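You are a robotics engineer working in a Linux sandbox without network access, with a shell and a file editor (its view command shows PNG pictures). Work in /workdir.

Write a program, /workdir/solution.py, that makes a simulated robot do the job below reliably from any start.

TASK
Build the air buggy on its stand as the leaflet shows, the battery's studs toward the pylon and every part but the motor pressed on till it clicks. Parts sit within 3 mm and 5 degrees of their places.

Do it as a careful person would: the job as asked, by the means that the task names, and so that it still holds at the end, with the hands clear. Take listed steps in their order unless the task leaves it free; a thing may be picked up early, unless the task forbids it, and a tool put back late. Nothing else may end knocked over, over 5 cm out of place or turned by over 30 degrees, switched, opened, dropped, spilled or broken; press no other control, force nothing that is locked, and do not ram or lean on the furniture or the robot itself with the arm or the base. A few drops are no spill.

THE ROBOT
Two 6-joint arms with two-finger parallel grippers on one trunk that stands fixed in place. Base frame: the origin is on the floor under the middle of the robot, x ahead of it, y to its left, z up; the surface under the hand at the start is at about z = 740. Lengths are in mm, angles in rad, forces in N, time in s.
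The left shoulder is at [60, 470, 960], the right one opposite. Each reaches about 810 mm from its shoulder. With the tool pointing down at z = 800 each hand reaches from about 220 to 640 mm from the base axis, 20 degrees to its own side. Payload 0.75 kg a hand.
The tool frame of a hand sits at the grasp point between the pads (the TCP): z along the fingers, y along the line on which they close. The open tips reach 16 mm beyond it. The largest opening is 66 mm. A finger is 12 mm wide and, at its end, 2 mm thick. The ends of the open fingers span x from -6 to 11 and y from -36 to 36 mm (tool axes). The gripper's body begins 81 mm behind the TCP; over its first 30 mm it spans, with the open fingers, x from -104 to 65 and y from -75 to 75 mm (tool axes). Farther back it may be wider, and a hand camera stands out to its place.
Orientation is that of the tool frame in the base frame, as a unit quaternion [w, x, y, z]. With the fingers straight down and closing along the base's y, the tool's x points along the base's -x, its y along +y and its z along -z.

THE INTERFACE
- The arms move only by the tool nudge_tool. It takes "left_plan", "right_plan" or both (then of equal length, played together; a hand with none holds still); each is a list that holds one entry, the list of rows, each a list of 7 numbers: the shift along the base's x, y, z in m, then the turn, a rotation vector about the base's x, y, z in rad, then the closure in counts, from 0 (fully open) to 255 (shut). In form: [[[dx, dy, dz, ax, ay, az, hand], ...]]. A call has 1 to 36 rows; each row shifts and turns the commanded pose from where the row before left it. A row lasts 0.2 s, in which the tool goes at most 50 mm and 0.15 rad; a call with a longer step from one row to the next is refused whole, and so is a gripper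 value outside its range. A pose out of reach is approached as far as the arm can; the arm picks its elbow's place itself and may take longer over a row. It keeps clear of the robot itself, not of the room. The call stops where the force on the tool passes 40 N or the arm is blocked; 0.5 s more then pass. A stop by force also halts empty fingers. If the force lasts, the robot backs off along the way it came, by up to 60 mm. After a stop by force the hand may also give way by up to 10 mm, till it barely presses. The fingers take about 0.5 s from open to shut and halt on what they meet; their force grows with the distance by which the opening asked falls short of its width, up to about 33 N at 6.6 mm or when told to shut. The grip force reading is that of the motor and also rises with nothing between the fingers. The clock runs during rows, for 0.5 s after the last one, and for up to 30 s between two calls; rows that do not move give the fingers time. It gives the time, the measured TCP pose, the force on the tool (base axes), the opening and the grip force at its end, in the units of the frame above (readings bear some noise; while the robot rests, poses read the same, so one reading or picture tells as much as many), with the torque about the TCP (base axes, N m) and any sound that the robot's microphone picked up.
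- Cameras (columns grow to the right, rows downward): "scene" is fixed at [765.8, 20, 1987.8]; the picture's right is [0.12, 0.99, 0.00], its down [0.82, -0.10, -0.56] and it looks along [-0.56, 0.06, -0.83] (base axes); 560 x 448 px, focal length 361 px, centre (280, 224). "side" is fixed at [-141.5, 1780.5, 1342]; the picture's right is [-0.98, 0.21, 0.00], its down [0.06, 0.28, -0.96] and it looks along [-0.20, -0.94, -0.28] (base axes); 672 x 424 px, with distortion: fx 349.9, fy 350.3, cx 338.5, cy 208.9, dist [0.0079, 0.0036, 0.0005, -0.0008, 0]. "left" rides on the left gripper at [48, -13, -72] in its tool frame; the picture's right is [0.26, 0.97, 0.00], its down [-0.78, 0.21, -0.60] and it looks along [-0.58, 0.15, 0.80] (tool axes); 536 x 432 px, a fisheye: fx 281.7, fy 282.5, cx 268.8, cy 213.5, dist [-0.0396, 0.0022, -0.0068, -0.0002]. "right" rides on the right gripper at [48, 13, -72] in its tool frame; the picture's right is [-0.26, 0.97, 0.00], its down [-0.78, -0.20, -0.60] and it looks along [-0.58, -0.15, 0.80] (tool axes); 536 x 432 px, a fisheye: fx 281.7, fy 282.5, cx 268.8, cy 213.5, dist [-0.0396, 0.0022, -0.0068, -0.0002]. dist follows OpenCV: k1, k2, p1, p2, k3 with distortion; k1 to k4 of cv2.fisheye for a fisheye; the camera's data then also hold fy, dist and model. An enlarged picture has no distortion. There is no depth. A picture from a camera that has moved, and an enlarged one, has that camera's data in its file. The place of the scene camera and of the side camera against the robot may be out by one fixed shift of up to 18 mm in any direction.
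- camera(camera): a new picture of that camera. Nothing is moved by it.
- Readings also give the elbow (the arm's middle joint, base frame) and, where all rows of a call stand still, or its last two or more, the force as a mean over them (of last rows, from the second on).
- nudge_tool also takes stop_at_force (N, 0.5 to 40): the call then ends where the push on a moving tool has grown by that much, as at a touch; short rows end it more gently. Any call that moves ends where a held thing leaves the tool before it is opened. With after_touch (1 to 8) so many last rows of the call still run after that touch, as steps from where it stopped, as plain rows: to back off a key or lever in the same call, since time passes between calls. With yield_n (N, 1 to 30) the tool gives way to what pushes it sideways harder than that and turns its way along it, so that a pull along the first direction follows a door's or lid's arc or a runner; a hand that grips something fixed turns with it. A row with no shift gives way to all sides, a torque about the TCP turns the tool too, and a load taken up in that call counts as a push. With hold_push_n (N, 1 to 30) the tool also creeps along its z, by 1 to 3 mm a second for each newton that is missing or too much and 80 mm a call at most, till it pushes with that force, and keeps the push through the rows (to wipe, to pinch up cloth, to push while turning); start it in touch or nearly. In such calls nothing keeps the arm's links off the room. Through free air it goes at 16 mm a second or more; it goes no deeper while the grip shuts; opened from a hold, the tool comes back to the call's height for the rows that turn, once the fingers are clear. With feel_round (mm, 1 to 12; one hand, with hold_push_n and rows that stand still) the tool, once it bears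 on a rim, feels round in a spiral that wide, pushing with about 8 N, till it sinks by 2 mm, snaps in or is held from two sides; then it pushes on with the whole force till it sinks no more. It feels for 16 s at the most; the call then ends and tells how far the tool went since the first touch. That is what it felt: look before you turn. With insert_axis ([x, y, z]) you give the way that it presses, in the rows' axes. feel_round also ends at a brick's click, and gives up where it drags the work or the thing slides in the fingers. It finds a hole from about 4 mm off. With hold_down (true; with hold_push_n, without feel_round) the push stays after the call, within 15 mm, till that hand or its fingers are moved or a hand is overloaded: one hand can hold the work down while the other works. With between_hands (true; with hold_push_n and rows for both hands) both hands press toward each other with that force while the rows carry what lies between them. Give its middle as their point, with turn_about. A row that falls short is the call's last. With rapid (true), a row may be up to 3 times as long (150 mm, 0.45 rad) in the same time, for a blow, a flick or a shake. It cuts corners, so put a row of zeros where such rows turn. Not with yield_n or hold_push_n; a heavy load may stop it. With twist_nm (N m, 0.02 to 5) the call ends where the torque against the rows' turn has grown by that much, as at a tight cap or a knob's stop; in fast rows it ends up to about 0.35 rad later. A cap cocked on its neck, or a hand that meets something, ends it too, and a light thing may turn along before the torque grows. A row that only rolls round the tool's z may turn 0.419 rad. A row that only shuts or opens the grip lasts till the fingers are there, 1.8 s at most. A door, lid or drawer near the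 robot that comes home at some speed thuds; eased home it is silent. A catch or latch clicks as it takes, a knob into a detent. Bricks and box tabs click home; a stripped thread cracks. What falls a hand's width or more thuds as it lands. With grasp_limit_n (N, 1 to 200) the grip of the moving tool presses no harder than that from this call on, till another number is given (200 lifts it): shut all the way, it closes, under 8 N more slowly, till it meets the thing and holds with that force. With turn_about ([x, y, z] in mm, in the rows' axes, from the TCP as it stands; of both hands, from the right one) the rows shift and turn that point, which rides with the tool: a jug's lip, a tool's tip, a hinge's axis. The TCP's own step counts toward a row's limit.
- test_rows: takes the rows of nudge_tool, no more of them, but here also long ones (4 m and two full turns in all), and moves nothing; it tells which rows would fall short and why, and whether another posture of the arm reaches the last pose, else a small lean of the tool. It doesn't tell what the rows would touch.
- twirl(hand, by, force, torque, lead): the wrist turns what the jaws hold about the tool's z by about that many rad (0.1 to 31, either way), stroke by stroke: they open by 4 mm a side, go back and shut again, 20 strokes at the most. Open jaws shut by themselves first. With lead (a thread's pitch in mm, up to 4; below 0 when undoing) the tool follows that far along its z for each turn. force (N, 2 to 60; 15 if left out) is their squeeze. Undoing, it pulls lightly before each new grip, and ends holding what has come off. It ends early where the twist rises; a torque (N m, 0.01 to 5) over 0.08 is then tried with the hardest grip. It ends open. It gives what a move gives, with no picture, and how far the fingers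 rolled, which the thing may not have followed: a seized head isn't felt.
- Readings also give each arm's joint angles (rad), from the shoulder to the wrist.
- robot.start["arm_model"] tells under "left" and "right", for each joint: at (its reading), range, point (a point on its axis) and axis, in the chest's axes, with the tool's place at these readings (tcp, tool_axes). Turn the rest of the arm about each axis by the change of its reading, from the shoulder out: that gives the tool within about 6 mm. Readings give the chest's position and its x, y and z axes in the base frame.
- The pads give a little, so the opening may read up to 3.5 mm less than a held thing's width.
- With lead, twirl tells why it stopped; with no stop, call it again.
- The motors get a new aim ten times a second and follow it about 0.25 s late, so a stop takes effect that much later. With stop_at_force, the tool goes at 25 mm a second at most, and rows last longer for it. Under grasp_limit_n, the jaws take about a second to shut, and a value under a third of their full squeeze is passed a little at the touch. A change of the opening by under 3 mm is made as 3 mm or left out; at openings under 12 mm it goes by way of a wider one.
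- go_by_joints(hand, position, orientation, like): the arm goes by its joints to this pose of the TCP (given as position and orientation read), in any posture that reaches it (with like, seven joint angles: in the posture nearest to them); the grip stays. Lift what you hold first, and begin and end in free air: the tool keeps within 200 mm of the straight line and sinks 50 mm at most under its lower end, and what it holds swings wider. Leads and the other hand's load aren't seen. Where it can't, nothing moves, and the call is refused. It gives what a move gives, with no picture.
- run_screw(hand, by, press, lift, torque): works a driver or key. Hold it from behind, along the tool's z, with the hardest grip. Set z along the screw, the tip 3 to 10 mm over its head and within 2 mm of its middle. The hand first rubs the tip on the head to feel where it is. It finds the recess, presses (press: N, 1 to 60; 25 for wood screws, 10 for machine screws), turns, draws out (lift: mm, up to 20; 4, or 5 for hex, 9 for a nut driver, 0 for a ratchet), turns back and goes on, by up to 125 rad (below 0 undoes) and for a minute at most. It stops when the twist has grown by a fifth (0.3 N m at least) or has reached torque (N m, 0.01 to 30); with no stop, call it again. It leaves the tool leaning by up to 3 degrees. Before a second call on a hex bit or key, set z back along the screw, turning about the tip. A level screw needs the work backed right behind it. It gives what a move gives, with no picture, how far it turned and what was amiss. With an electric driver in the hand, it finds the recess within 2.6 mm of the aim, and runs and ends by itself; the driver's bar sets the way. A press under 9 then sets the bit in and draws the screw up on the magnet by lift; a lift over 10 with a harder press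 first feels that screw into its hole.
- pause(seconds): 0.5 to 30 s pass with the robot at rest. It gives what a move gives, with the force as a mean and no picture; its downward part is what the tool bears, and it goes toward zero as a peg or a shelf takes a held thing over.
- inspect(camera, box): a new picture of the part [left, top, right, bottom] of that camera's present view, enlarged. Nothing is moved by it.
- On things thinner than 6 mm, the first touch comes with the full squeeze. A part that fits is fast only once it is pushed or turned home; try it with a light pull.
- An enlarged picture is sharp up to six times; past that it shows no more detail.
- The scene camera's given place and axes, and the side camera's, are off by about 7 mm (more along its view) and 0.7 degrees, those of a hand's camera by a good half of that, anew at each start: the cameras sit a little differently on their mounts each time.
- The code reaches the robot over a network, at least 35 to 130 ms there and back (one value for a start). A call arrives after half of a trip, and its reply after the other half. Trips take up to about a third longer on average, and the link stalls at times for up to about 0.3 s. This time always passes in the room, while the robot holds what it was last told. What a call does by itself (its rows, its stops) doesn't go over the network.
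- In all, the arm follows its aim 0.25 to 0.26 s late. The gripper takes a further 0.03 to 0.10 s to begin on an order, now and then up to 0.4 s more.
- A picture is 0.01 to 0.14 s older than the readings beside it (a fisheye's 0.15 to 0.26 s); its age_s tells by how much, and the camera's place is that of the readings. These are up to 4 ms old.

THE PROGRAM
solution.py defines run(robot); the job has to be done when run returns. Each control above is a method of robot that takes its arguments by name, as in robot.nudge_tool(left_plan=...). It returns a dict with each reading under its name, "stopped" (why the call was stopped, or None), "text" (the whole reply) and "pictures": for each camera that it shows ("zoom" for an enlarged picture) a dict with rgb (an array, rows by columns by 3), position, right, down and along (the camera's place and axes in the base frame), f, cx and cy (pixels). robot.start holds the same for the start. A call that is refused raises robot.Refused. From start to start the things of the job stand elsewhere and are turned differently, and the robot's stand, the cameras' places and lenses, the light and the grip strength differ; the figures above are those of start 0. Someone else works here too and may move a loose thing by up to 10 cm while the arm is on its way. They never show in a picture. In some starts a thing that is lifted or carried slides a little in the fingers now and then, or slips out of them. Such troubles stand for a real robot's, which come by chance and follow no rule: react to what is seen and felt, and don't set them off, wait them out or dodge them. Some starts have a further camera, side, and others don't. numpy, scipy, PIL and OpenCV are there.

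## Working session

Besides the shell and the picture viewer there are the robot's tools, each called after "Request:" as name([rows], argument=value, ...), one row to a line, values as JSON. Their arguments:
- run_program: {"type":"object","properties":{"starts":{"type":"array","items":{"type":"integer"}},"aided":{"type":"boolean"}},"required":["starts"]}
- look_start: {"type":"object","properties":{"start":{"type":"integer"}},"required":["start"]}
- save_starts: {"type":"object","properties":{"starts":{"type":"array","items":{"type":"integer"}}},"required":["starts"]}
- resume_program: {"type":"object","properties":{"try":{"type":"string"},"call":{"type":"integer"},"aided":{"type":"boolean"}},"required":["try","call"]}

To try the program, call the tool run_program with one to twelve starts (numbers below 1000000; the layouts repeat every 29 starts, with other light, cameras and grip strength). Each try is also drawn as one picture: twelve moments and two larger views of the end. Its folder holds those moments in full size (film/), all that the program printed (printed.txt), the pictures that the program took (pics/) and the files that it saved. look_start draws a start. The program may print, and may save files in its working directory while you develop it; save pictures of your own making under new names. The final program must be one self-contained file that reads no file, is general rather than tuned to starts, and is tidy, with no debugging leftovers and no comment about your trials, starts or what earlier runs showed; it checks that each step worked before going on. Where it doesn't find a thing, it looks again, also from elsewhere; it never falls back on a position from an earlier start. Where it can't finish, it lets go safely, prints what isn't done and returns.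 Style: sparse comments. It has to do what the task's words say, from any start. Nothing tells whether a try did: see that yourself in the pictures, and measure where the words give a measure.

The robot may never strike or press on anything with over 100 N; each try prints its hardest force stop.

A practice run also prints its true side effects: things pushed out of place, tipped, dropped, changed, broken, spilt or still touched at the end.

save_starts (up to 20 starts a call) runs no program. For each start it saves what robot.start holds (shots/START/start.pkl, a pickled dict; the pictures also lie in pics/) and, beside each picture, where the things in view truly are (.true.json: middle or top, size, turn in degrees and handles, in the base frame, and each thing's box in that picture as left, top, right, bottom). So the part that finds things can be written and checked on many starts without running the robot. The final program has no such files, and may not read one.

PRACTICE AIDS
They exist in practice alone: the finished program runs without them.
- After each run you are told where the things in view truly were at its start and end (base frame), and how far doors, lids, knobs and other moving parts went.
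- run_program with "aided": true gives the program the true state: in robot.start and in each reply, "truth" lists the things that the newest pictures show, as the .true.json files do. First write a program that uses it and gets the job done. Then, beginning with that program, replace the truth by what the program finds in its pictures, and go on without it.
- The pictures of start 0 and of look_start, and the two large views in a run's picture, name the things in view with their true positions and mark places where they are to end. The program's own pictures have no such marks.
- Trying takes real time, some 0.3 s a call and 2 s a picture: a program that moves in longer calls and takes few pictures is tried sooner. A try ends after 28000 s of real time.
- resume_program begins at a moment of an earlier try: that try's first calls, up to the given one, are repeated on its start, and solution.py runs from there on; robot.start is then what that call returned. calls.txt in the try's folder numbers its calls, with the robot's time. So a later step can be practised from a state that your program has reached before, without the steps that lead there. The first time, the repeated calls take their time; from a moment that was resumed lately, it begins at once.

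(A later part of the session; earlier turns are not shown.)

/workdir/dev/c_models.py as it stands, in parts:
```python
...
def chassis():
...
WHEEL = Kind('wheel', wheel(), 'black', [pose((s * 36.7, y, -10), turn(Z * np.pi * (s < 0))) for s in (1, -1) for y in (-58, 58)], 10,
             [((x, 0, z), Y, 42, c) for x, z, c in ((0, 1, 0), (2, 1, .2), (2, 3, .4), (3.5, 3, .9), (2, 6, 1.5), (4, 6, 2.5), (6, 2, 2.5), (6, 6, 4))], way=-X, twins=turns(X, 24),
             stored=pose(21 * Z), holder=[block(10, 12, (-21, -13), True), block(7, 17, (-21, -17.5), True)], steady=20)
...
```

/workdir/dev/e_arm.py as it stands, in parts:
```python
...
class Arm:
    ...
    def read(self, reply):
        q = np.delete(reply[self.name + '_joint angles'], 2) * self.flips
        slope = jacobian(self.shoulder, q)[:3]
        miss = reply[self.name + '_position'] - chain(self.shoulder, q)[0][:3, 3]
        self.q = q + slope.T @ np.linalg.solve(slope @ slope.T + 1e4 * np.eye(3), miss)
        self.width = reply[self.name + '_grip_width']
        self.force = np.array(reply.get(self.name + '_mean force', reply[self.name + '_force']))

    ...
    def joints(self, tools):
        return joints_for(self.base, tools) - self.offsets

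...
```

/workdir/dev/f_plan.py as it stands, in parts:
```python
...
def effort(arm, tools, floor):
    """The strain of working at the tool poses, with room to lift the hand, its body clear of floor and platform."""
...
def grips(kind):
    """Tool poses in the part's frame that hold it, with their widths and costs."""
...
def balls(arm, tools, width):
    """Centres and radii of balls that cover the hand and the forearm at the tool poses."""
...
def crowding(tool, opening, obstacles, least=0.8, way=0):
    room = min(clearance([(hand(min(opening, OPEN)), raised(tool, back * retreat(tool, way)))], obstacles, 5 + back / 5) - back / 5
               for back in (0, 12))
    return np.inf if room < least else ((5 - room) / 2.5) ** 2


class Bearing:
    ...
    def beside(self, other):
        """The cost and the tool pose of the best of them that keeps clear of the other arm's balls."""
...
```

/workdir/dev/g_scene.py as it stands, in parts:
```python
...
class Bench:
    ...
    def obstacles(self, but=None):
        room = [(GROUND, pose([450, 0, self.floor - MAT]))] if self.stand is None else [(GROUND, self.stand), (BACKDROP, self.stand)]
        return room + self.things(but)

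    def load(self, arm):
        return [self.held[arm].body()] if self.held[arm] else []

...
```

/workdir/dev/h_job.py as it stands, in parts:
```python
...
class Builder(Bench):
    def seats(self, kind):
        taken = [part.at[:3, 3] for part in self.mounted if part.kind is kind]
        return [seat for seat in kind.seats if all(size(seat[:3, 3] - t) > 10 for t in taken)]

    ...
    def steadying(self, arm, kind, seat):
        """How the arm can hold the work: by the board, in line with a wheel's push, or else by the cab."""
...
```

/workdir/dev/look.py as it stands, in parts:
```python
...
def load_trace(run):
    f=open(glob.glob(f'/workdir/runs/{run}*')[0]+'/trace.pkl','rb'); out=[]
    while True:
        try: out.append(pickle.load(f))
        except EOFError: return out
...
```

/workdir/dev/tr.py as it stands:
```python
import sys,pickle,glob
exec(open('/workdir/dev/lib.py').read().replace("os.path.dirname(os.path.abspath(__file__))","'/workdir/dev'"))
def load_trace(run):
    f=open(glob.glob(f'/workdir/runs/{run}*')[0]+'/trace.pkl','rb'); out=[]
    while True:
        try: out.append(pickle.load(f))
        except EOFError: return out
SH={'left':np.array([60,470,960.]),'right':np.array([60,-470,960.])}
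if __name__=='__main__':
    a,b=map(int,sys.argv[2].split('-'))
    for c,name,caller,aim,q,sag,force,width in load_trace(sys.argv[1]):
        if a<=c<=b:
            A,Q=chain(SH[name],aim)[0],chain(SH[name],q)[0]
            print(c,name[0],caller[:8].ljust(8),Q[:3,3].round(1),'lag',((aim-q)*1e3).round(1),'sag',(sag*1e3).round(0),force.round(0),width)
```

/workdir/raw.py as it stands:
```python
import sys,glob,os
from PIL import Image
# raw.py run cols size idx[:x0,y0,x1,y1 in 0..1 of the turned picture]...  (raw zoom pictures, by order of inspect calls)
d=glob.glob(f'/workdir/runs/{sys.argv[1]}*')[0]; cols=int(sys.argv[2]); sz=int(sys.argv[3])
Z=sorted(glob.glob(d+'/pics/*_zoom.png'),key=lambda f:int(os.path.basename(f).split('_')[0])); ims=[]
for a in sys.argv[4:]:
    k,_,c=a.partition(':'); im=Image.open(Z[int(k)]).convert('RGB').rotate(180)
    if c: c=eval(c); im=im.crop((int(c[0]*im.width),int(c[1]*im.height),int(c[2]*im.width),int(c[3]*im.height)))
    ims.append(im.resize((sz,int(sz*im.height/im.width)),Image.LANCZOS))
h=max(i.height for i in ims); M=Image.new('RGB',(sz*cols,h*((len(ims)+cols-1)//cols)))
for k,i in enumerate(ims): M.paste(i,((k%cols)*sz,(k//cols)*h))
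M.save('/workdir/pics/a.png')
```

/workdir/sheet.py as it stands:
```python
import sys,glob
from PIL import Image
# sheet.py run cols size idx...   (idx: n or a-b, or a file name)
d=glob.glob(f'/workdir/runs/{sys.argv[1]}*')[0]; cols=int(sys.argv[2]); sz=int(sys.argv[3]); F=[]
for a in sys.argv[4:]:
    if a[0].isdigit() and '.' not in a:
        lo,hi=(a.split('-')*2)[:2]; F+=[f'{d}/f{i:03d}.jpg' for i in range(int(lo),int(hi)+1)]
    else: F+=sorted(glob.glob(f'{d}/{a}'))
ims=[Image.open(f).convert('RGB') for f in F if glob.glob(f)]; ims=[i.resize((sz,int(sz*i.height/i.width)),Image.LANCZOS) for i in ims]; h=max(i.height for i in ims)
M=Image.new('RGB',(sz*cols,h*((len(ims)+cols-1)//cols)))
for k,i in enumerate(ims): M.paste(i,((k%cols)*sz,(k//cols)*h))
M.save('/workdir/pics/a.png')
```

```bash
cd /workdir; ./lg 030_start0 'hub' | grep -E "found|missing" | cut -c1-110; sed -i "s|d=glob.glob(f'/workdir/runs/{sys.argv\[1\]}\*')\[0\]|d=sorted(glob.glob(f'/workdir/runs/{sys.argv[1]}*'))[0]|" sheet.py raw.py; python sheet.py 030_start0 4 420 36-39 101
```

```text
[128 p24 98s] found wheel 0.69 [339.53 200.87 788.01] [-0.01 -0.07 -0.28]
[130 p25 99s] found wheel 0.66 [339.74 276.97 787.83] [-0.14 0.13 179.88]
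[132 p26 100s] found wheel 0.74 [401.46 200.88 787.83] [-0.04 0.11 -0.28]
[134 p27 101s] found wheel 0.71 [401.47 276.72 787.59] [0.18 0.04 179.91]
[136 p28 102s] found cab 0.88 [504.85 239.1 766.85] [-0.1 -0.31 -0.11]
[138 p29 104s] found bumper 0.50 [297.14 257.77 767.27] [3.26 -3.3 -90.07]
[151 p33 111s] found battery 0.80 [379.57 -146.3 767.53] [-0.1 -0.33 -0.16]
[153 p36 112s] found beacon 0.64 [389.31 -226.35 778.45] [-0.62 -0.87 90.06]
[155 p38 114s] found switch 0.83 [319.33 -141.49 778.8] [-0.57 -0.61 179.89]
[157 p39 115s] found motor 0.58 [453.76 -137.01 783.86] [0.01 -0.25 -0.15]
[159 p40 116s] found pylon 0.74 [525.44 -141.17 767.31] [-0.34 -0.23 179.83]
[161 p41 117s] found clamp 0.82 [454.4 -216.36 768.16] [0.19 -0.92 -0.1]
[163 p42 118s] found propeller 0.86 [524.4 -216.47 780.28] [52.74 -90.96 -90.68]
[163 p42 118s] missing []
```

View /workdir/pics/a.png

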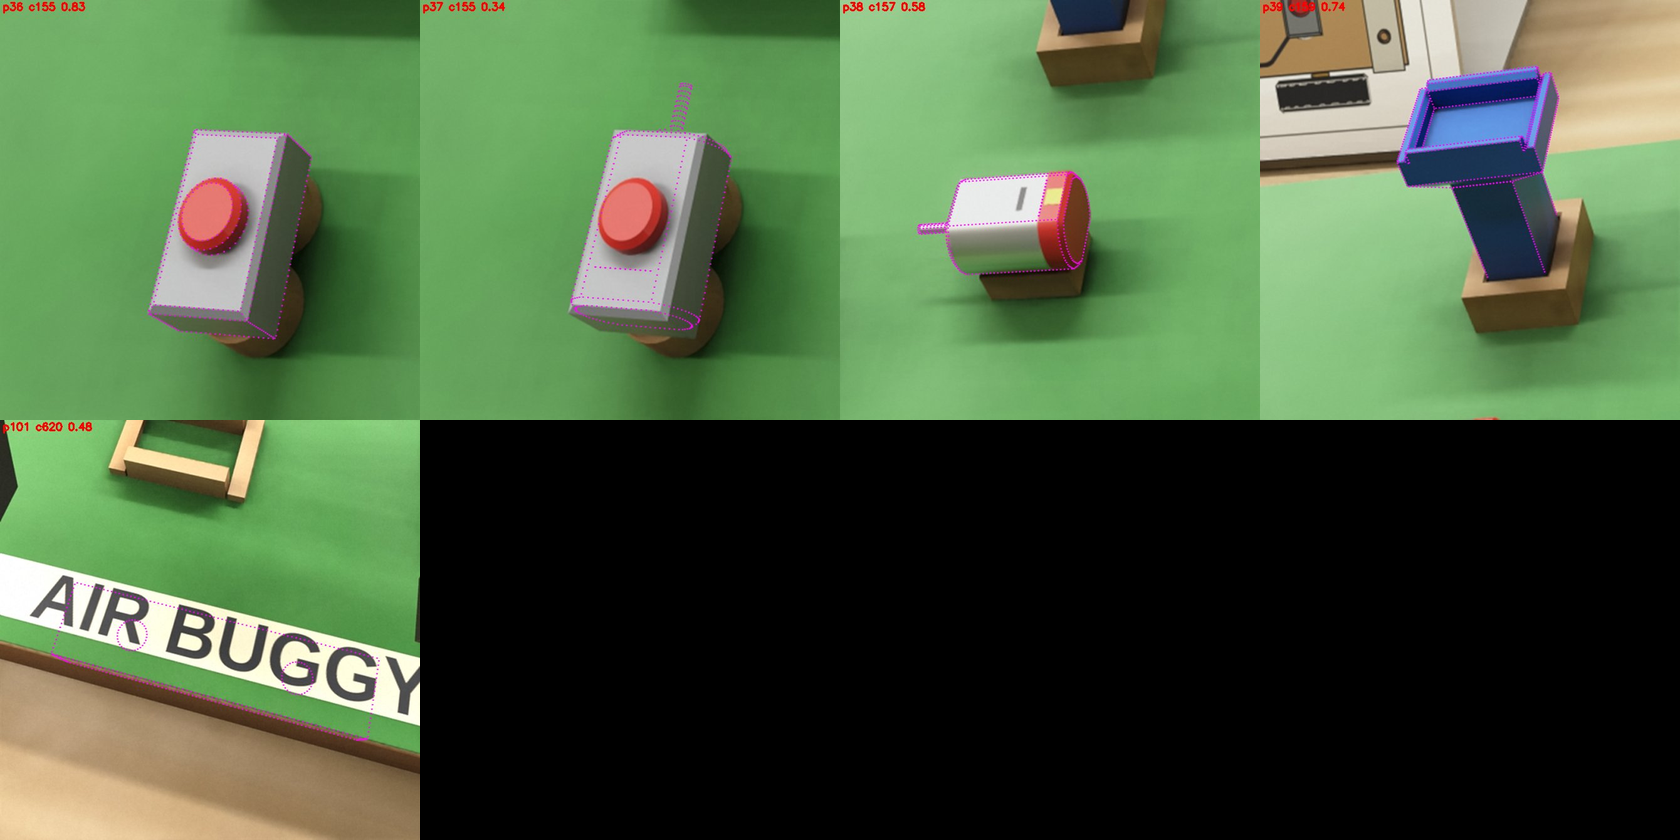

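```bash
cd /workdir; sed -i 's|glob.glob(f./workdir/runs/{ck.split(":")\[0\]}\*/ck{ck.split(":")\[1\]}.pkl.)\[0\]|sorted(glob.glob(f"""/workdir/runs/{ck.split(":")[0]}*/ck{ck.split(":")[1]}.pkl"""))[0]|' dev/offline.py; ./lg 030_start8 ' in |bear|hub|found|part|buggy' 170 | tail -42; ls runs/030_start8/ck*; ls runs/030_start0/ck*
```

```text
[119 p23 92s] left [-0.66 0.23 -2.16 -15.11 -17.66 -31.28] [60. 469.95 959.83] [47.9 -18.85 -74.85] [5.44 -17.47 -2.75 0.68 -3.5 2.29]
[119 p23 92s] right [-2.25 0.17 -1.58 -12.6 6.8 40.13] [60. -469.95 960.17] [45.16 14.73 -76.83] [0.85 -17.48 -9.75 -0.41 0.06 2.59]
[119 p23 92s] [531.22 -128.56 797.39] [0.01 0.09 -0.4]
[166 p40 119s] missing []
[166 p40 119s] CHECKPOINT 166 wheel
[166 p40 124s] chain [('right', (30.0), np.int64(42), ([568., -187., 787.]))] 1016
[166 p40 124s] plan wheel 4.56
[169 p41 127s] height -0.05
[175 p41 129s] shut 40.50 42 [0.04 -0.58 0.59 0.12 -0.02 0.23]
[179 p42 132s] chain [('right', (30.0), (41.5), ([494., -186., 787.]))] 12
[179 p42 132s] plan wheel 3.54
[200 p44 151s] steady left 40.00 [-0.63 0.81 0.49 0.33 -0.37 -0.41] [-2.6 5. 23.5]
[218 p46 167s] TEXT heard: snap
[219 p46 169s] seated 1 -1.60 [0.01 0.7 -3.48] [-0.3 0.13 -0.67] [2.2 0.9 -0.5]
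[223 p48 172s] home [-0.56 -0.69 0.65 1.19 0.76 -0.29]
[229 p48 179s] CHECKPOINT 229 wheel
[229 p48 185s] chain [('right', (35.0), np.int64(42), ([569., -186., 789.]))] 824
[229 p48 185s] plan wheel 7.43
[236 p49 193s] height -0.02
[243 p49 196s] shut 40.20 42 [-0.16 -0.93 -0.38 -0.13 0.09 -0.03]
[247 p50 199s] chain [('right', (36.0), (41.2), ([569., -186., 789.]))] 9
[247 p50 199s] plan wheel 5.50
[263 p52 213s] steady left 40.00 [-0.64 0.75 -0.35 0.17 -0.12 -0.25] [-3.3 6.6 24.5]
[282 p54 228s] TEXT heard: snap
[283 p54 230s] seated 1 -2.23 [-0.01 0.85 -0.66] [-0.34 0.22 0.62] [1.1 1. -1.6]
[287 p56 233s] home [0.03 0.06 0.59 0.37 -0.4 1.64]
[293 p56 240s] CHECKPOINT 293 wheel
[293 p56 244s] chain [('left', (10.0), np.int64(42), ([496., -70., 788.]))] 304
[293 p56 244s] plan wheel 8.25
[299 p57 250s] height -0.15
[315 p57 255s] shut 40.50 42 [-0.47 2.03 -0.25 0.14 -0.09 0.05]
[319 p58 258s] chain [('left', (10.0), (41.5), ([496., -70., 788.]))] 2
[319 p58 258s] plan wheel 8.13
[334 p60 272s] steady right 40.00 [-0.46 -0.58 1.16 0.07 0.08 -0.43] [-1.4 -1.8 21.9]
[357 p62 294s] seated 1 -0.56 [0. -0.12 -3.17] [-0.23 -0.19 -0.13] [2.7 -1.7 -4.2]
[361 p64 297s] home [-0.09 -0.01 0.52 -0.98 0.04 -0.05]
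[367 p64 302s] CHECKPOINT 367 wheel
[367 p64 305s] TROUBLE no grip takes the wheel to its place
[369 p64 309s] TROUBLE no grip takes the wheel to its place
[371 p64 313s] TROUBLE no grip takes the wheel to its place
[373 p64 314s] GAVE UP no grip takes the wheel to its place
runs/030_start8/ck166.pkl
runs/030_start8/ck229.pkl
runs/030_start8/ck293.pkl
runs/030_start8/ck367.pkl
runs/030_start0/ck163.pkl
runs/030_start0/ck219.pkl
runs/030_start0/ck288.pkl
runs/030_start0/ck362.pkl
runs/030_start0/ck465.pkl
runs/030_start0/ck513.pkl
runs/030_start0/ck563.pkl
runs/030_start0/ck614.pkl
```

```bash
cd /workdir; ./lg 030_start8 'xxx' 220 | grep -E "^\[35[0-7]"; sed -i "s|glob.glob(f'/workdir/runs/{run}\*')\[0\]|sorted(glob.glob(f'/workdir/runs/{run}*'))[0]|" dev/tr.py dev/look.py; python dev/tr.py 030_start8 300-315; cat > /tmp/t8.py <<'E'
exec(open('/workdir/dev/look.py').read())
b=load('030_start8:367'); L,R=b.arms
kind=WHEEL; seat=b.chassis@b.seats(kind)[0]; frames,widths,costs=grips(kind)
tools=seat@(kind.twins@frames[:,None]); way=seat[:3,:3]@kind.way
for arm in b.arms:
    e=effort(arm,tools,b.floor); print(arm.name,np.isfinite(e).sum(),e.min())
    H=b.steadying(arm.partner,kind,seat); print('bearings',len(H.cost))
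    for k in np.argsort((e+costs[:,None]).ravel())[:400:16]:
        t=tools.reshape(-1,4,4)[k]
        if np.isfinite(e.ravel()[k]): print(round(e.ravel()[k],1),costs[k//24],t[:3,2],arm.joints(t),crowding(t,45.5,b.obstacles(),.8,way),H.beside(balls(arm,t,50))[0])
E
python /tmp/t8.py
```

```text
[350 p62 285s] bear 4 4.18 [-0.02 -0.88 -0.25] [0.09 0.02 -0.16] [-4. -0.9 1.4]
[351 p62 286s] bear 7 3.34 [-0.02 -1.04 -0.78] [0.25 -0.17 -0.21] [-6.8 -2.8 -1.5]
[352 p62 287s] bear 10 2.42 [-0.02 -0.91 -1.13] [0.31 -0.14 -0.45] [-7.2 -6.9 -1.2]
[353 p62 289s] bear 13 0.08 [-0.02 -0.92 -1.73] [0.35 -0.14 -0.61] [-8.2 -3.5 -1.1]
[354 p62 290s] bear 16 -0.32 [-0.01 -0.67 -2.12] [0.16 -0.16 -0.33] [-14.7 3. -0.4]
[355 p62 291s] bear 18 -0.63 [-0.01 -0.56 -2.73] [0.15 -0.28 -0.09] [-15.2 3. 0.2]
[356 p62 293s] TEXT heard: snap | stops so far: 1 | stopped in row 4 (left hand): the arm was blocked; the commanded pose is now the measured one
[357 p62 294s] seated 1 -0.56 [0. -0.12 -3.17] [-0.23 -0.19 -0.13] [2.7 -1.7 -4.2]
300 l grip     [492.9 130.1 842.4] lag [  1.6 -14.1   4.4   4.5  -5.9  -1. ] sag [  1. -31.   6.  -1. -14.   2.] [-0.  0.  1.] 49.8
301 l follow   [496.2 126.8 818.4] lag [  2.3 -10.6  -0.3  10.6  -8.  -10.1] sag [  1. -31.   6.  -1. -14.   2.] [-2.  1.  1.] 49.8
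302 l correct  [497.  128.7 816. ] lag [  1.7 -11.4  -1.2   8.4  -3.4  -1.7] sag [  1. -28.   4.   3. -10.  -2.] [-2.  2.  1.] 49.8
303 l follow   [497.5 128.  804.8] lag [  3.  -12.5  -0.7   6.6 -11.5  -5.1] sag [  1. -28.   4.   3. -10.  -2.] [-4.  5.  1.] 49.8
304 l correct  [497.8 128.5 802.7] lag [ 3.  -9.2  0.4  4.7 -1.1 -3.9] sag [  1. -28.   4.   3. -10.  -4.] [-0.  0.  2.] 49.8
305 l correct  [497.1 129.  801.4] lag [ 2.8 -9.2 -2.9  2.3  2.3 -0.2] sag [  1. -28.   4.   3. -10.  -4.] [-2.  2.  1.] 49.8
306 l correct  [496.  129.9 799.8] lag [  2.2 -11.4  -6.5   4.4   1.7  -1. ] sag [  1. -28.   4.   3. -10.  -4.] [-4.  4.  1.] 49.8
307 l correct  [496.1 130.2 800.6] lag [ -0.7 -11.9  -9.8   4.4  -0.6  -0.8] sag [  1. -28.   4.   3. -10.  -4.] [-6.  5.  1.] 49.8
308 l correct  [497.5 129.  803.3] lag [ -0.8 -14.6   0.6   4.4 -13.9  -0.7] sag [  1. -28.   4.   3. -10.  -4.] [-6.  5.  1.] 49.8
309 l correct  [498.7 127.9 803.2] lag [ -1.1 -14.7   9.9   4.  -10.4   1.9] sag [  1. -28.   4.   3. -10.  -4.] [ 2. -2.  2.] 49.8
310 l correct  [497.1 128.6 801.3] lag [ -1.1 -14.4   5.2   5.1  -2.4  -0.8] sag [  1. -28.   4.   3. -10.  -4.] [ 2. -1.  1.] 49.8
311 l correct  [497.  128.6 801.1] lag [ -1.1 -14.7  -1.9   6.1   1.8  -4.8] sag [  1. -28.   4.   3. -10.  -4.] [-0.  1. -0.] 49.8
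312 l correct  [496.1 130.3 800.9] lag [ -1.  -15.3  -4.7   4.1  -3.4  -6.4] sag [  1. -28.   4.   3. -10.  -4.] [-2.  3.  0.] 49.8
313 l correct  [496.5 128.9 801.1] lag [  0.2 -14.9  -9.    0.7  -7.3   3.5] sag [  1. -28.   4.   3. -10.  -4.] [-4.  3.  1.] 49.8
314 l correct  [498.1 127.6 802.7] lag [  3.  -15.4  -6.   -0.2  -5.2   4.4] sag [  1. -28.   4.   3. -10.  -4.] [-5.  4. -0.] 49.8
315 l grip     [497.9 126.8 802.5] lag [  2.7 -16.   -5.5   4.7  -3.4   0.4] sag [  1. -28.   4.   3. -10.  -4.] [-3.  2.  0.] 40.5
left 0 inf
bearings 6934
right 188 0.12465454451124441
bearings 1824
0.1 0.0 [ 0.34  0.25 -0.91] [ 0.66  0.94  0.99 -0.    0.77  0.71] inf 0.0510374835602682
0.2 0.4 [ 0.34  0.25 -0.91] [ 0.67  0.92  1.02 -0.    0.75 -2.43] inf 0.5795252242408202
0.8 0.2 [ 0.76 -0.01 -0.65] [ 0.85  0.94  1.19 -1.09  0.69  1.62] inf 2.7800417712259726
1.1 0.2 [ 0.35  0.48 -0.81] [0.59 0.87 1.21 0.45 0.5  0.36] inf 0.0510374835602682
1.5 0.2 [ 0.35  0.48 -0.81] [ 0.6   0.86  1.24  0.45  0.48 -2.79] inf 0.5258649262631586
0.7 1.5 [ 0.01  0.72 -0.69] [ 0.44  1.05  0.93  0.92  0.97 -0.03] inf 0.0510374835602682
2.6 0.0 [ 0.35  0.67 -0.65] [0.54 0.85 1.39 1.29 0.42 2.73] inf 0.24999217143718233
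0.4 2.5 [ 0.18  0.51 -0.84] [ 0.55  0.93  1.04  0.52  0.77 -2.85] inf 0.08549337673618287
0.8 2.5 [ 0.75 -0.17 -0.63] [ 0.89  1.05  0.95 -1.    0.95  1.3 ] inf 5.043825370543568
1.3 2.5 [ 0.86 -0.01 -0.51] [ 0.88  0.95  1.26 -1.43  0.74  1.94] inf 4.799828705002409
2.1 2.5 [ 0.35  0.67 -0.65] [ 0.52  0.87  1.33  1.22  0.44 -0.34] inf 0.0510374835602682
1.0 4.0 [ 0.35  0.48 -0.81] [0.58 0.87 1.19 0.44 0.52 0.36] inf 0.0510374835602682
```

```bash
cd /workdir; wc -l dev/*.py; ls runs | tail -20
```

```text
  222 dev/a_geom.py
  145 dev/b_vision.py
   12 dev/build.py
  155 dev/c_models.py
   42 dev/d_kin.py
   32 dev/dims.py
  178 dev/e_arm.py
  208 dev/f_plan.py
  250 dev/g_scene.py
  318 dev/h_job.py
   26 dev/lib.py
   32 dev/look.py
   26 dev/offline.py
   10 dev/plot.py
    8 dev/sub.py
   14 dev/tr.py
   63 dev/z_debug.py
 1741 total
013_start0
014_start0
015_start0
016_start0
017_start0
018_start0
019_start0
020_start0
021_start0
022_start0
023_start0
024_start0
025_start0
026_start0
027_start0
028_start0
029_start0
030_start0
030_start4
030_start8
```

```bash
cd /workdir/dev; cat a_geom.py b_vision.py
```

```text
"""Builds the air buggy with two soft arms, guided by edge models fitted to the hand cameras' pictures.

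Lengths are in mm, angles in rad, forces in N. Poses are 4x4 matrices. Every part is modelled as it
sits on the finished buggy: x across it, y toward the pylon, z up.
"""
import functools
import itertools

import cv2
import numpy as np
from scipy.spatial import ConvexHull
from scipy.spatial.transform import Rotation

X, Y, Z = np.eye(3)
DEG = np.pi / 180


class Trouble(Exception):
    pass


# ---------------------------------------------------------------- poses

def turn(vector):
    return cv2.Rodrigues(np.asarray(vector, float))[0]


def turn_of(matrix):
    return Rotation.from_matrix(matrix).as_rotvec()


def pose(place=(0, 0, 0), rotation=np.eye(3)):
    out = np.eye(4)
    out[:3, :3], out[:3, 3] = rotation, place
    return out


def spin(vector):
    return pose(rotation=turn(vector))


def inverse(a):
    return pose(-a[:3, :3].T @ a[:3, 3], a[:3, :3].T)


def carry(a, points):
    return np.asarray(points, float) @ a[:3, :3].T + a[:3, 3]


def shifted(a, step):
    """The pose moved by step[:3] and turned about its own origin by step[3:], in the outer axes."""
    return pose(a[:3, 3] + step[:3], turn(step[3:]) @ a[:3, :3] if len(step) > 3 else a[:3, :3])


def gap(a, b):
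    """The step that takes pose a to pose b."""
    return np.r_[b[:3, 3] - a[:3, 3], turn_of(b[:3, :3] @ a[:3, :3].T)]


def size(v):
    return np.linalg.norm(v, axis=-1)


def unit(v):
    return v / (size(v)[..., None] + 1e-12)


def skew(v):
    return np.cross(np.eye(3), v)


def lever(frame, point):
    """What a step of the frame, in its own axes, does to a pose that rides on it at the point."""
    axes = frame[:3, :3]
    return np.block([[axes, skew(frame[:3, 3] - point) @ axes], [0 * axes, axes]])


def spread(shift, tilt, axes=np.eye(3)):
    """Covariance of a step, from its deviations (mm, degrees) along the given axes."""
    both = np.kron(np.eye(2), axes)
    return both @ np.diag(np.r_[np.ones(3) * shift, np.ones(3) * tilt * DEG] ** 2) @ both.T


# ---------------------------------------------------------------- shapes

class Solid:
    """A convex piece of a shape. A plain one only hides or blocks; its edges aren't looked for."""

    def __init__(self, points, plain=False):
        hull = ConvexHull(np.asarray(points, float))
        self.points, self.plain = hull.points[hull.vertices], plain
        self.planes = np.unique(hull.equations.round(5), axis=0)
        self.low, self.high, self.volume = self.points.min(0), self.points.max(0), hull.volume
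        self.middle = (self.low + self.high) / 2
        self.radius = size(self.points - self.middle).max()
        normals = hull.equations[:, :3]
        self.edges = [(*hull.points[np.delete(hull.simplices[i], k)], normals[i], normals[j])
                      for i, near in enumerate(hull.neighbors) for k, j in enumerate(near)
                      if i < j and normals[i] @ normals[j] < 0.9999]

    def distance(self, points):
        return (points @ self.planes[:, :3].T + self.planes[:, 3]).max(1)

    def blocks(self, points, eye):
        """Which of the sight lines from the points to the eye pass through the piece."""
        rays, out = eye - points, np.zeros(len(points), bool)
        along = np.clip(((self.middle - points) * rays).sum(1) / (rays * rays).sum(1), 0, 1)
        near = size(points + along[:, None] * rays - self.middle) < self.radius
        if near.any():
            slope = rays[near] @ self.planes[:, :3].T + 1e-9
            cut = -(points[near] @ self.planes[:, :3].T + self.planes[:, 3] + 0.04) / slope
            out[near] = np.where(slope < 0, cut, 0).max(1).clip(0) < np.where(slope > 0, cut, 1).min(1).clip(None, 1)
        return out


def corners(xs, ys, zs):
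    return list(itertools.product(*[(-v, v) if np.isscalar(v) else v for v in (xs, ys, zs)]))


def block(xs, ys, zs, plain=False):
    return Solid(corners(xs, ys, zs), plain)


def bevelled(x, y, low, high, bevel):
    return Solid(corners(x, y, (low, high - bevel)) + corners(x - bevel, y - bevel, [high]))


def ring(radius, height, at=(0, 0), axis=2, sides=32):
    angle = np.arange(sides) * 2 * np.pi / sides
    points = np.c_[at[0] + radius * np.cos(angle), at[1] + radius * np.sin(angle)]
    return np.insert(points, axis, height, axis=1)


def lathe(profile, at=(0, 0), axis=2, sides=32, plain=False):
    return Solid(np.vstack([ring(r, h, at, axis, sides) for r, h in profile]), plain)


def walls(axis, outer, thick, half, low, high, chamfer, middle=0):
    """Two facing walls across the x or y axis, with their inner top edges chamfered."""
    inner = outer - thick
    section = [(outer, low), (outer, high), (inner + chamfer, high), (inner, high - chamfer), (inner, low)]
    return [Solid(np.array([(s * a, b, z) if axis == 0 else (b, s * a, z) for a, z in section for b in (-half, half)]) + middle * Y)
            for s in (-1, 1)]


def frame(x, y, thick, *heights):
    return walls(0, x, thick, y, *heights) + walls(1, y, thick, x, *heights)


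class Shape:
    """Convex solids and closed outlines drawn on them, with points sampled along all their edges."""

    def __init__(self, solids, outlines=(), pitch=0.8):
        self.solids, self.outlines = solids, outlines
        self.points = np.vstack([s.points for s in solids])
        self.low, self.high = self.points.min(0), self.points.max(0)
        self.middle, self.radius = (self.low + self.high) / 2, size(self.high - self.low) / 2
        edges = [e for s in solids if not s.plain for e in s.edges]
        count = len(edges)
        for line, normal in outlines:
            line = np.asarray(line, float)
            edges += [(a, b, normal, normal) for a, b in zip(line, np.roll(line, -1, 0))]
        rows = []
        for k, (a, b, n1, n2) in enumerate(edges):
            n = max(1, round(size(b - a) / pitch))
            rows += [np.r_[a + (b - a) * (i + 0.5) / n, (b - a) / n, n1, n2, k >= count] for i in range(n)]
        rows = np.reshape(rows, (-1, 13))
        rows = rows[(rows[:, 12] > 0) | ~self.seam(rows)]
        self.at, self.run, self.left, self.right = (rows[:, i:i + 3] for i in (0, 3, 6, 9))
        self.crease = ((self.left * self.right).sum(1) < 0.88) | (rows[:, 12] > 0)
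        skin = np.vstack([np.linspace(a, b, int(size(b - a) / max(2, size(b - a) / 12)) + 2) for s in solids for a, b, *_ in s.edges])
        self.skin = skin[np.unique((skin / 1.5).round(), axis=0, return_index=True)[1]]

    def distance(self, points):
        return np.min([s.distance(points) for s in self.solids], axis=0)

    def nearest(self, points, limit):
        """The least distance of the points from the shape, or the limit."""
        points = points[((points > self.low - limit) & (points < self.high + limit)).all(1)]
        for solid in self.solids if len(points) else ():
            near = points[((points > solid.low - limit) & (points < solid.high + limit)).all(1)]
            limit = min(limit, solid.distance(near).min()) if len(near) else limit
        return limit

    def seam(self, rows):
        """Edge samples that are buried, or where the face goes on in a neighbouring solid."""
        at, run = rows[:, :3], unit(rows[:, 3:6])
        out = self.distance(at) < -0.02
        for mine, other in ((rows[:, 6:9], rows[:, 9:12]), (rows[:, 9:12], rows[:, 6:9])):
            onward = np.cross(run, mine)
            beyond = at + 0.1 * onward * np.sign((onward * other).sum(1))[:, None]
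            out |= ((self.distance(beyond - 0.01 * mine) < 0) & (self.distance(beyond + 0.01 * mine) > 0)
                    & (self.distance(at + 0.03 * unit(mine + other)) > 0))
        return out

    def hides(self, points, eye):
        out = np.zeros(len(points), bool)
        for solid in self.solids:
            out[~out] = solid.blocks(points[~out], eye)
        return out

    def seen(self, eye):
        """The edge samples that show from the eye, as creases or as the outline."""
        a, b = ((eye - self.at) * self.left).sum(1) > 0, ((eye - self.at) * self.right).sum(1) > 0
        index = np.flatnonzero(np.where(self.crease, a | b, a != b))
        return index[~self.hides(self.at[index], eye)]


def clearance(first, second, limit):
    """The least distance between two lists of (shape, pose), or the limit."""
    for (a, at), (b, bt) in itertools.product(first, second):
        if size(carry(at, a.middle) - carry(bt, b.middle)) < a.radius + b.radius + limit:
            between = inverse(at) @ bt
            limit = min(a.nearest(carry(between, b.skin), limit), b.nearest(carry(inverse(between), a.skin), limit))
        if limit <= 0:
            break
    return limit


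def joined(bodies):
    return Shape([Solid(carry(at, s.points), s.plain) for shape, at in bodies for s in shape.solids],
                 [(carry(at, line), at[:3, :3] @ normal) for shape, at in bodies for line, normal in shape.outlines])


# ---------------------------------------------------------------- pictures

class Picture:
    """An enlarged, undistorted picture with its edge strength by direction."""

    def __init__(self, data, camera=np.eye(4)):
        self.camera = camera
        self.rgb, self.f, self.centre = data['rgb'], data['f'], np.array([data['cx'], data['cy']]) - 0.5
        self.limit = np.array(self.rgb.shape[1::-1])
        self.smooth = cv2.GaussianBlur(self.rgb.astype(np.float32), (0, 0), 0.9)
        gx, gy = (cv2.Sobel(self.smooth, -1, *order, scale=1 / 8) for order in ((1, 0), (0, 1)))
        self.tensor = np.dstack([(gx * gx).sum(2), (gx * gy).sum(2), (gy * gy).sum(2)])
        light = cv2.GaussianBlur(self.smooth.mean(2), (0, 0), 3)
        self.floor = 0.9 + 0.016 * light + 0.8 * np.sqrt(np.median(self.tensor[..., 0] + self.tensor[..., 2]))
        self.maps = {}

    def project(self, points):
        return self.f * points[:, :2] / np.maximum(points[:, 2:], 1) + self.centre

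    def ray(self, pixel):
        return unit(np.r_[(pixel - self.centre) / self.f, 1])

    def inside(self, pixels, border=4):
        return ((pixels > border) & (pixels < self.limit - 1 - border)).all(-1)

    @staticmethod
    def strength(tensor, nx, ny, floor):
        across = tensor[..., 0] * nx * nx + 2 * tensor[..., 1] * nx * ny + tensor[..., 2] * ny * ny
        along = tensor[..., 0] + tensor[..., 2] - across
        clean = np.maximum(np.sqrt(np.abs(across)) - 1.5 * np.sqrt(np.abs(along)), 0) / floor
        return np.sqrt(np.abs(across)), clean ** 2 / (1 + clean ** 2)

    def edges_near(self, pixels, normals, reach):
        """For each pixel the offset along its normal to the likeliest edge, and how sure that edge is."""
        steps = np.arange(-np.ceil(reach) - 1, np.ceil(reach) + 1.1, 0.5)
        grid = (pixels[:, None] + steps[:, None] * normals[:, None]).astype(np.float32)
        tensor, floor = (cv2.remap(m, grid, None, cv2.INTER_LINEAR, borderMode=cv2.BORDER_REPLICATE)
                         for m in (self.tensor, self.floor))
        raw, sure = self.strength(tensor, normals[:, :1], normals[:, 1:], floor)
        before, here, after = raw[:, :-4], raw[:, 2:-2], raw[:, 4:]
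        peak = (here >= raw[:, 1:-3]) & (here > raw[:, 3:-1]) & (here > before) & (here > after)
        best = (peak * sure[:, 2:-2] * np.exp(-(steps[2:-2] / reach) ** 2 * 1.5)).argmax(1)
        pick = np.arange(len(pixels)), best
        fine = 0.5 * (after[pick] - before[pick]) / np.maximum(2 * here[pick] - before[pick] - after[pick], 1e-6)
        return steps[2:-2][best] + np.clip(fine, -0.6, 0.6), (peak * sure[:, 2:-2])[pick]

    def votes(self, pixels, normals, weights, reach, cell):
        """Mean edge support of the pixels for each shift by whole cells within the reach."""
        if cell not in self.maps:
            angles = np.arange(12) * np.pi / 12
            maps = [self.strength(self.tensor, np.float32(np.cos(a)), np.float32(np.sin(a)), self.floor)[1] for a in angles]
            self.maps[cell] = np.stack([cv2.GaussianBlur(cv2.dilate(m, np.ones((cell | 1, cell | 1))), (0, 0), 0.5 * cell)
                                        [::cell, ::cell] for m in maps])
        n = int(np.ceil(reach / cell))
        windows = np.lib.stride_tricks.sliding_window_view(
            np.pad(self.maps[cell], ((0, 0), (n, n + 1), (n, n + 1))), (2 * n + 1, 2 * n + 1), axis=(1, 2))
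        way = np.round(np.arctan2(normals[:, 1], normals[:, 0]) * 12 / np.pi).astype(int) % 12
        u, v = np.round(pixels / cell).astype(int).T
        return np.tensordot(weights / weights.sum(), windows[way, v, u], 1), np.arange(-n, n + 1) * cell


class Fit:
    """Fits a shape's pose to a picture. Inside, poses are in the camera's frame.

    screens are (shape, pose) pairs that may hide it; riders are shapes that hide it and move with it.
    """

    def __init__(self, picture, shape, screens=(), riders=()):
        self.picture, self.shape, self.riders = picture, shape, riders
        self.screens = [(s, inverse(at) @ picture.camera) for s, at in screens]

    def samples(self, at):
        eye = inverse(at)[:3, 3]
        index = self.shape.seen(eye)
        for shape in self.riders:
            index = index[~shape.hides(self.shape.at[index], eye)]
        for shape, back in self.screens:
            index = index[~shape.hides(carry(back @ at, self.shape.at[index]), back[:3, 3])]
        return index

    def trace(self, at, index):
        points = carry(at, self.shape.at[index])
        pixels = self.picture.project(points)
        run = self.picture.project(points + self.shape.run[index] @ at[:3, :3].T) - pixels
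        keep = self.picture.inside(pixels) & (points[:, 2] > 15)
        return points[keep], pixels[keep], unit(run[keep, ::-1] * [1, -1]), size(run[keep])

    def slide(self, at, index, reach):
        """The edge support after the best of the sideways shifts up to the reach (mm), and that pose."""
        points, pixels, normals, length = self.trace(at, index)
        if len(points) < 12:
            return 0, at
        scale = self.picture.f / np.median(points[:, 2])
        reach = max(reach * scale, 4)
        thin = slice(None, None, len(points) // 300 + 1)
        votes, shifts = self.picture.votes(pixels[thin], normals[thin], length[thin], reach, 2 if reach < 25 else 4 if reach < 60 else 6)
        votes = votes * (1 - 0.1 * (shifts[:, None] ** 2 + shifts ** 2) / reach ** 2)
        v, u = np.unravel_index(votes.argmax(), votes.shape)
        return votes.max(), shifted(at, np.array([shifts[u], shifts[v], 0]) / scale)

    def equations(self, at, index, reach):
        points, pixels, normals, length = self.trace(at, index)
        if not len(points):
            return np.zeros((0, 6)), length, length, length
        offset, sure = self.picture.edges_near(pixels, normals, reach)
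        slope = np.c_[normals, -(normals * points[:, :2]).sum(1) / points[:, 2]] * (self.picture.f / points[:, 2:])
        return np.c_[slope, np.cross(points - at[:3, 3], slope)], offset, sure, length

    def refine(self, at, prior, doubt, reaches=(9, 7, 5, 4, 3, 2.5, 2, 2)):
        """Returns the share of the edges that the picture bears out, the pose and its covariance."""
        belief = np.linalg.inv(doubt)
        for k, reach in enumerate(reaches):
            if k % 4 == 0:
                index = self.samples(at)
            slope, offset, sure, length = self.equations(at, index, reach)
            step, pull = np.zeros(6), gap(at, prior)
            for _ in range(3):
                weight = sure * length / 25 / (1 + ((offset - slope @ step) / (0.3 * reach)) ** 2) ** 2
                firm = belief + slope.T @ (slope * weight[:, None])
                step = np.linalg.solve(firm, belief @ pull + slope.T @ (weight * offset))
            at = shifted(at, step)
        support = (length * np.minimum(2 * sure, 1) * np.exp(-((offset - slope @ step) / 1.4) ** 2)).sum()
        return support / (length.sum() + 60), at, np.linalg.inv(firm)

    def best(self, guesses, doubt, tries=8, keep=4):
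        """The best fit near any of the guessed poses. Takes and gives poses and covariances in the base frame."""
        camera = self.picture.camera
        axes = np.kron(np.eye(2), camera[:3, :3])
        doubt = axes.T @ doubt @ axes
        reach = 2.5 * np.sqrt(np.diag(doubt)[:2].max())
        draws = np.random.default_rng(0).normal(size=(tries, 6)) @ np.linalg.cholesky(doubt).T
        draws[0], starts = 0, []
        for prior in inverse(camera) @ np.reshape(guesses, (-1, 4, 4)):
            index, ray = self.samples(prior), unit(prior[:3, 3])
            starts += [(*self.slide(shifted(prior, np.r_[ray * (ray @ d[:3]), d[3:]]), index, reach), prior) for d in draws]
        fits = []
        for _, at, prior in sorted(starts, key=lambda s: -s[0])[:keep]:
            score, at, covariance = self.refine(at, prior, doubt)
            fits.append((score - 0.002 * gap(prior, at) @ np.linalg.solve(doubt, gap(prior, at)), at, prior))
        _, at, prior = max(fits, key=lambda f: f[0])
        score, at, covariance = self.refine(at, prior, doubt, (5, 3, 2, 2))
        shown(self, at, score)  #dev
        return score, camera @ at, axes @ covariance @ axes.T
```

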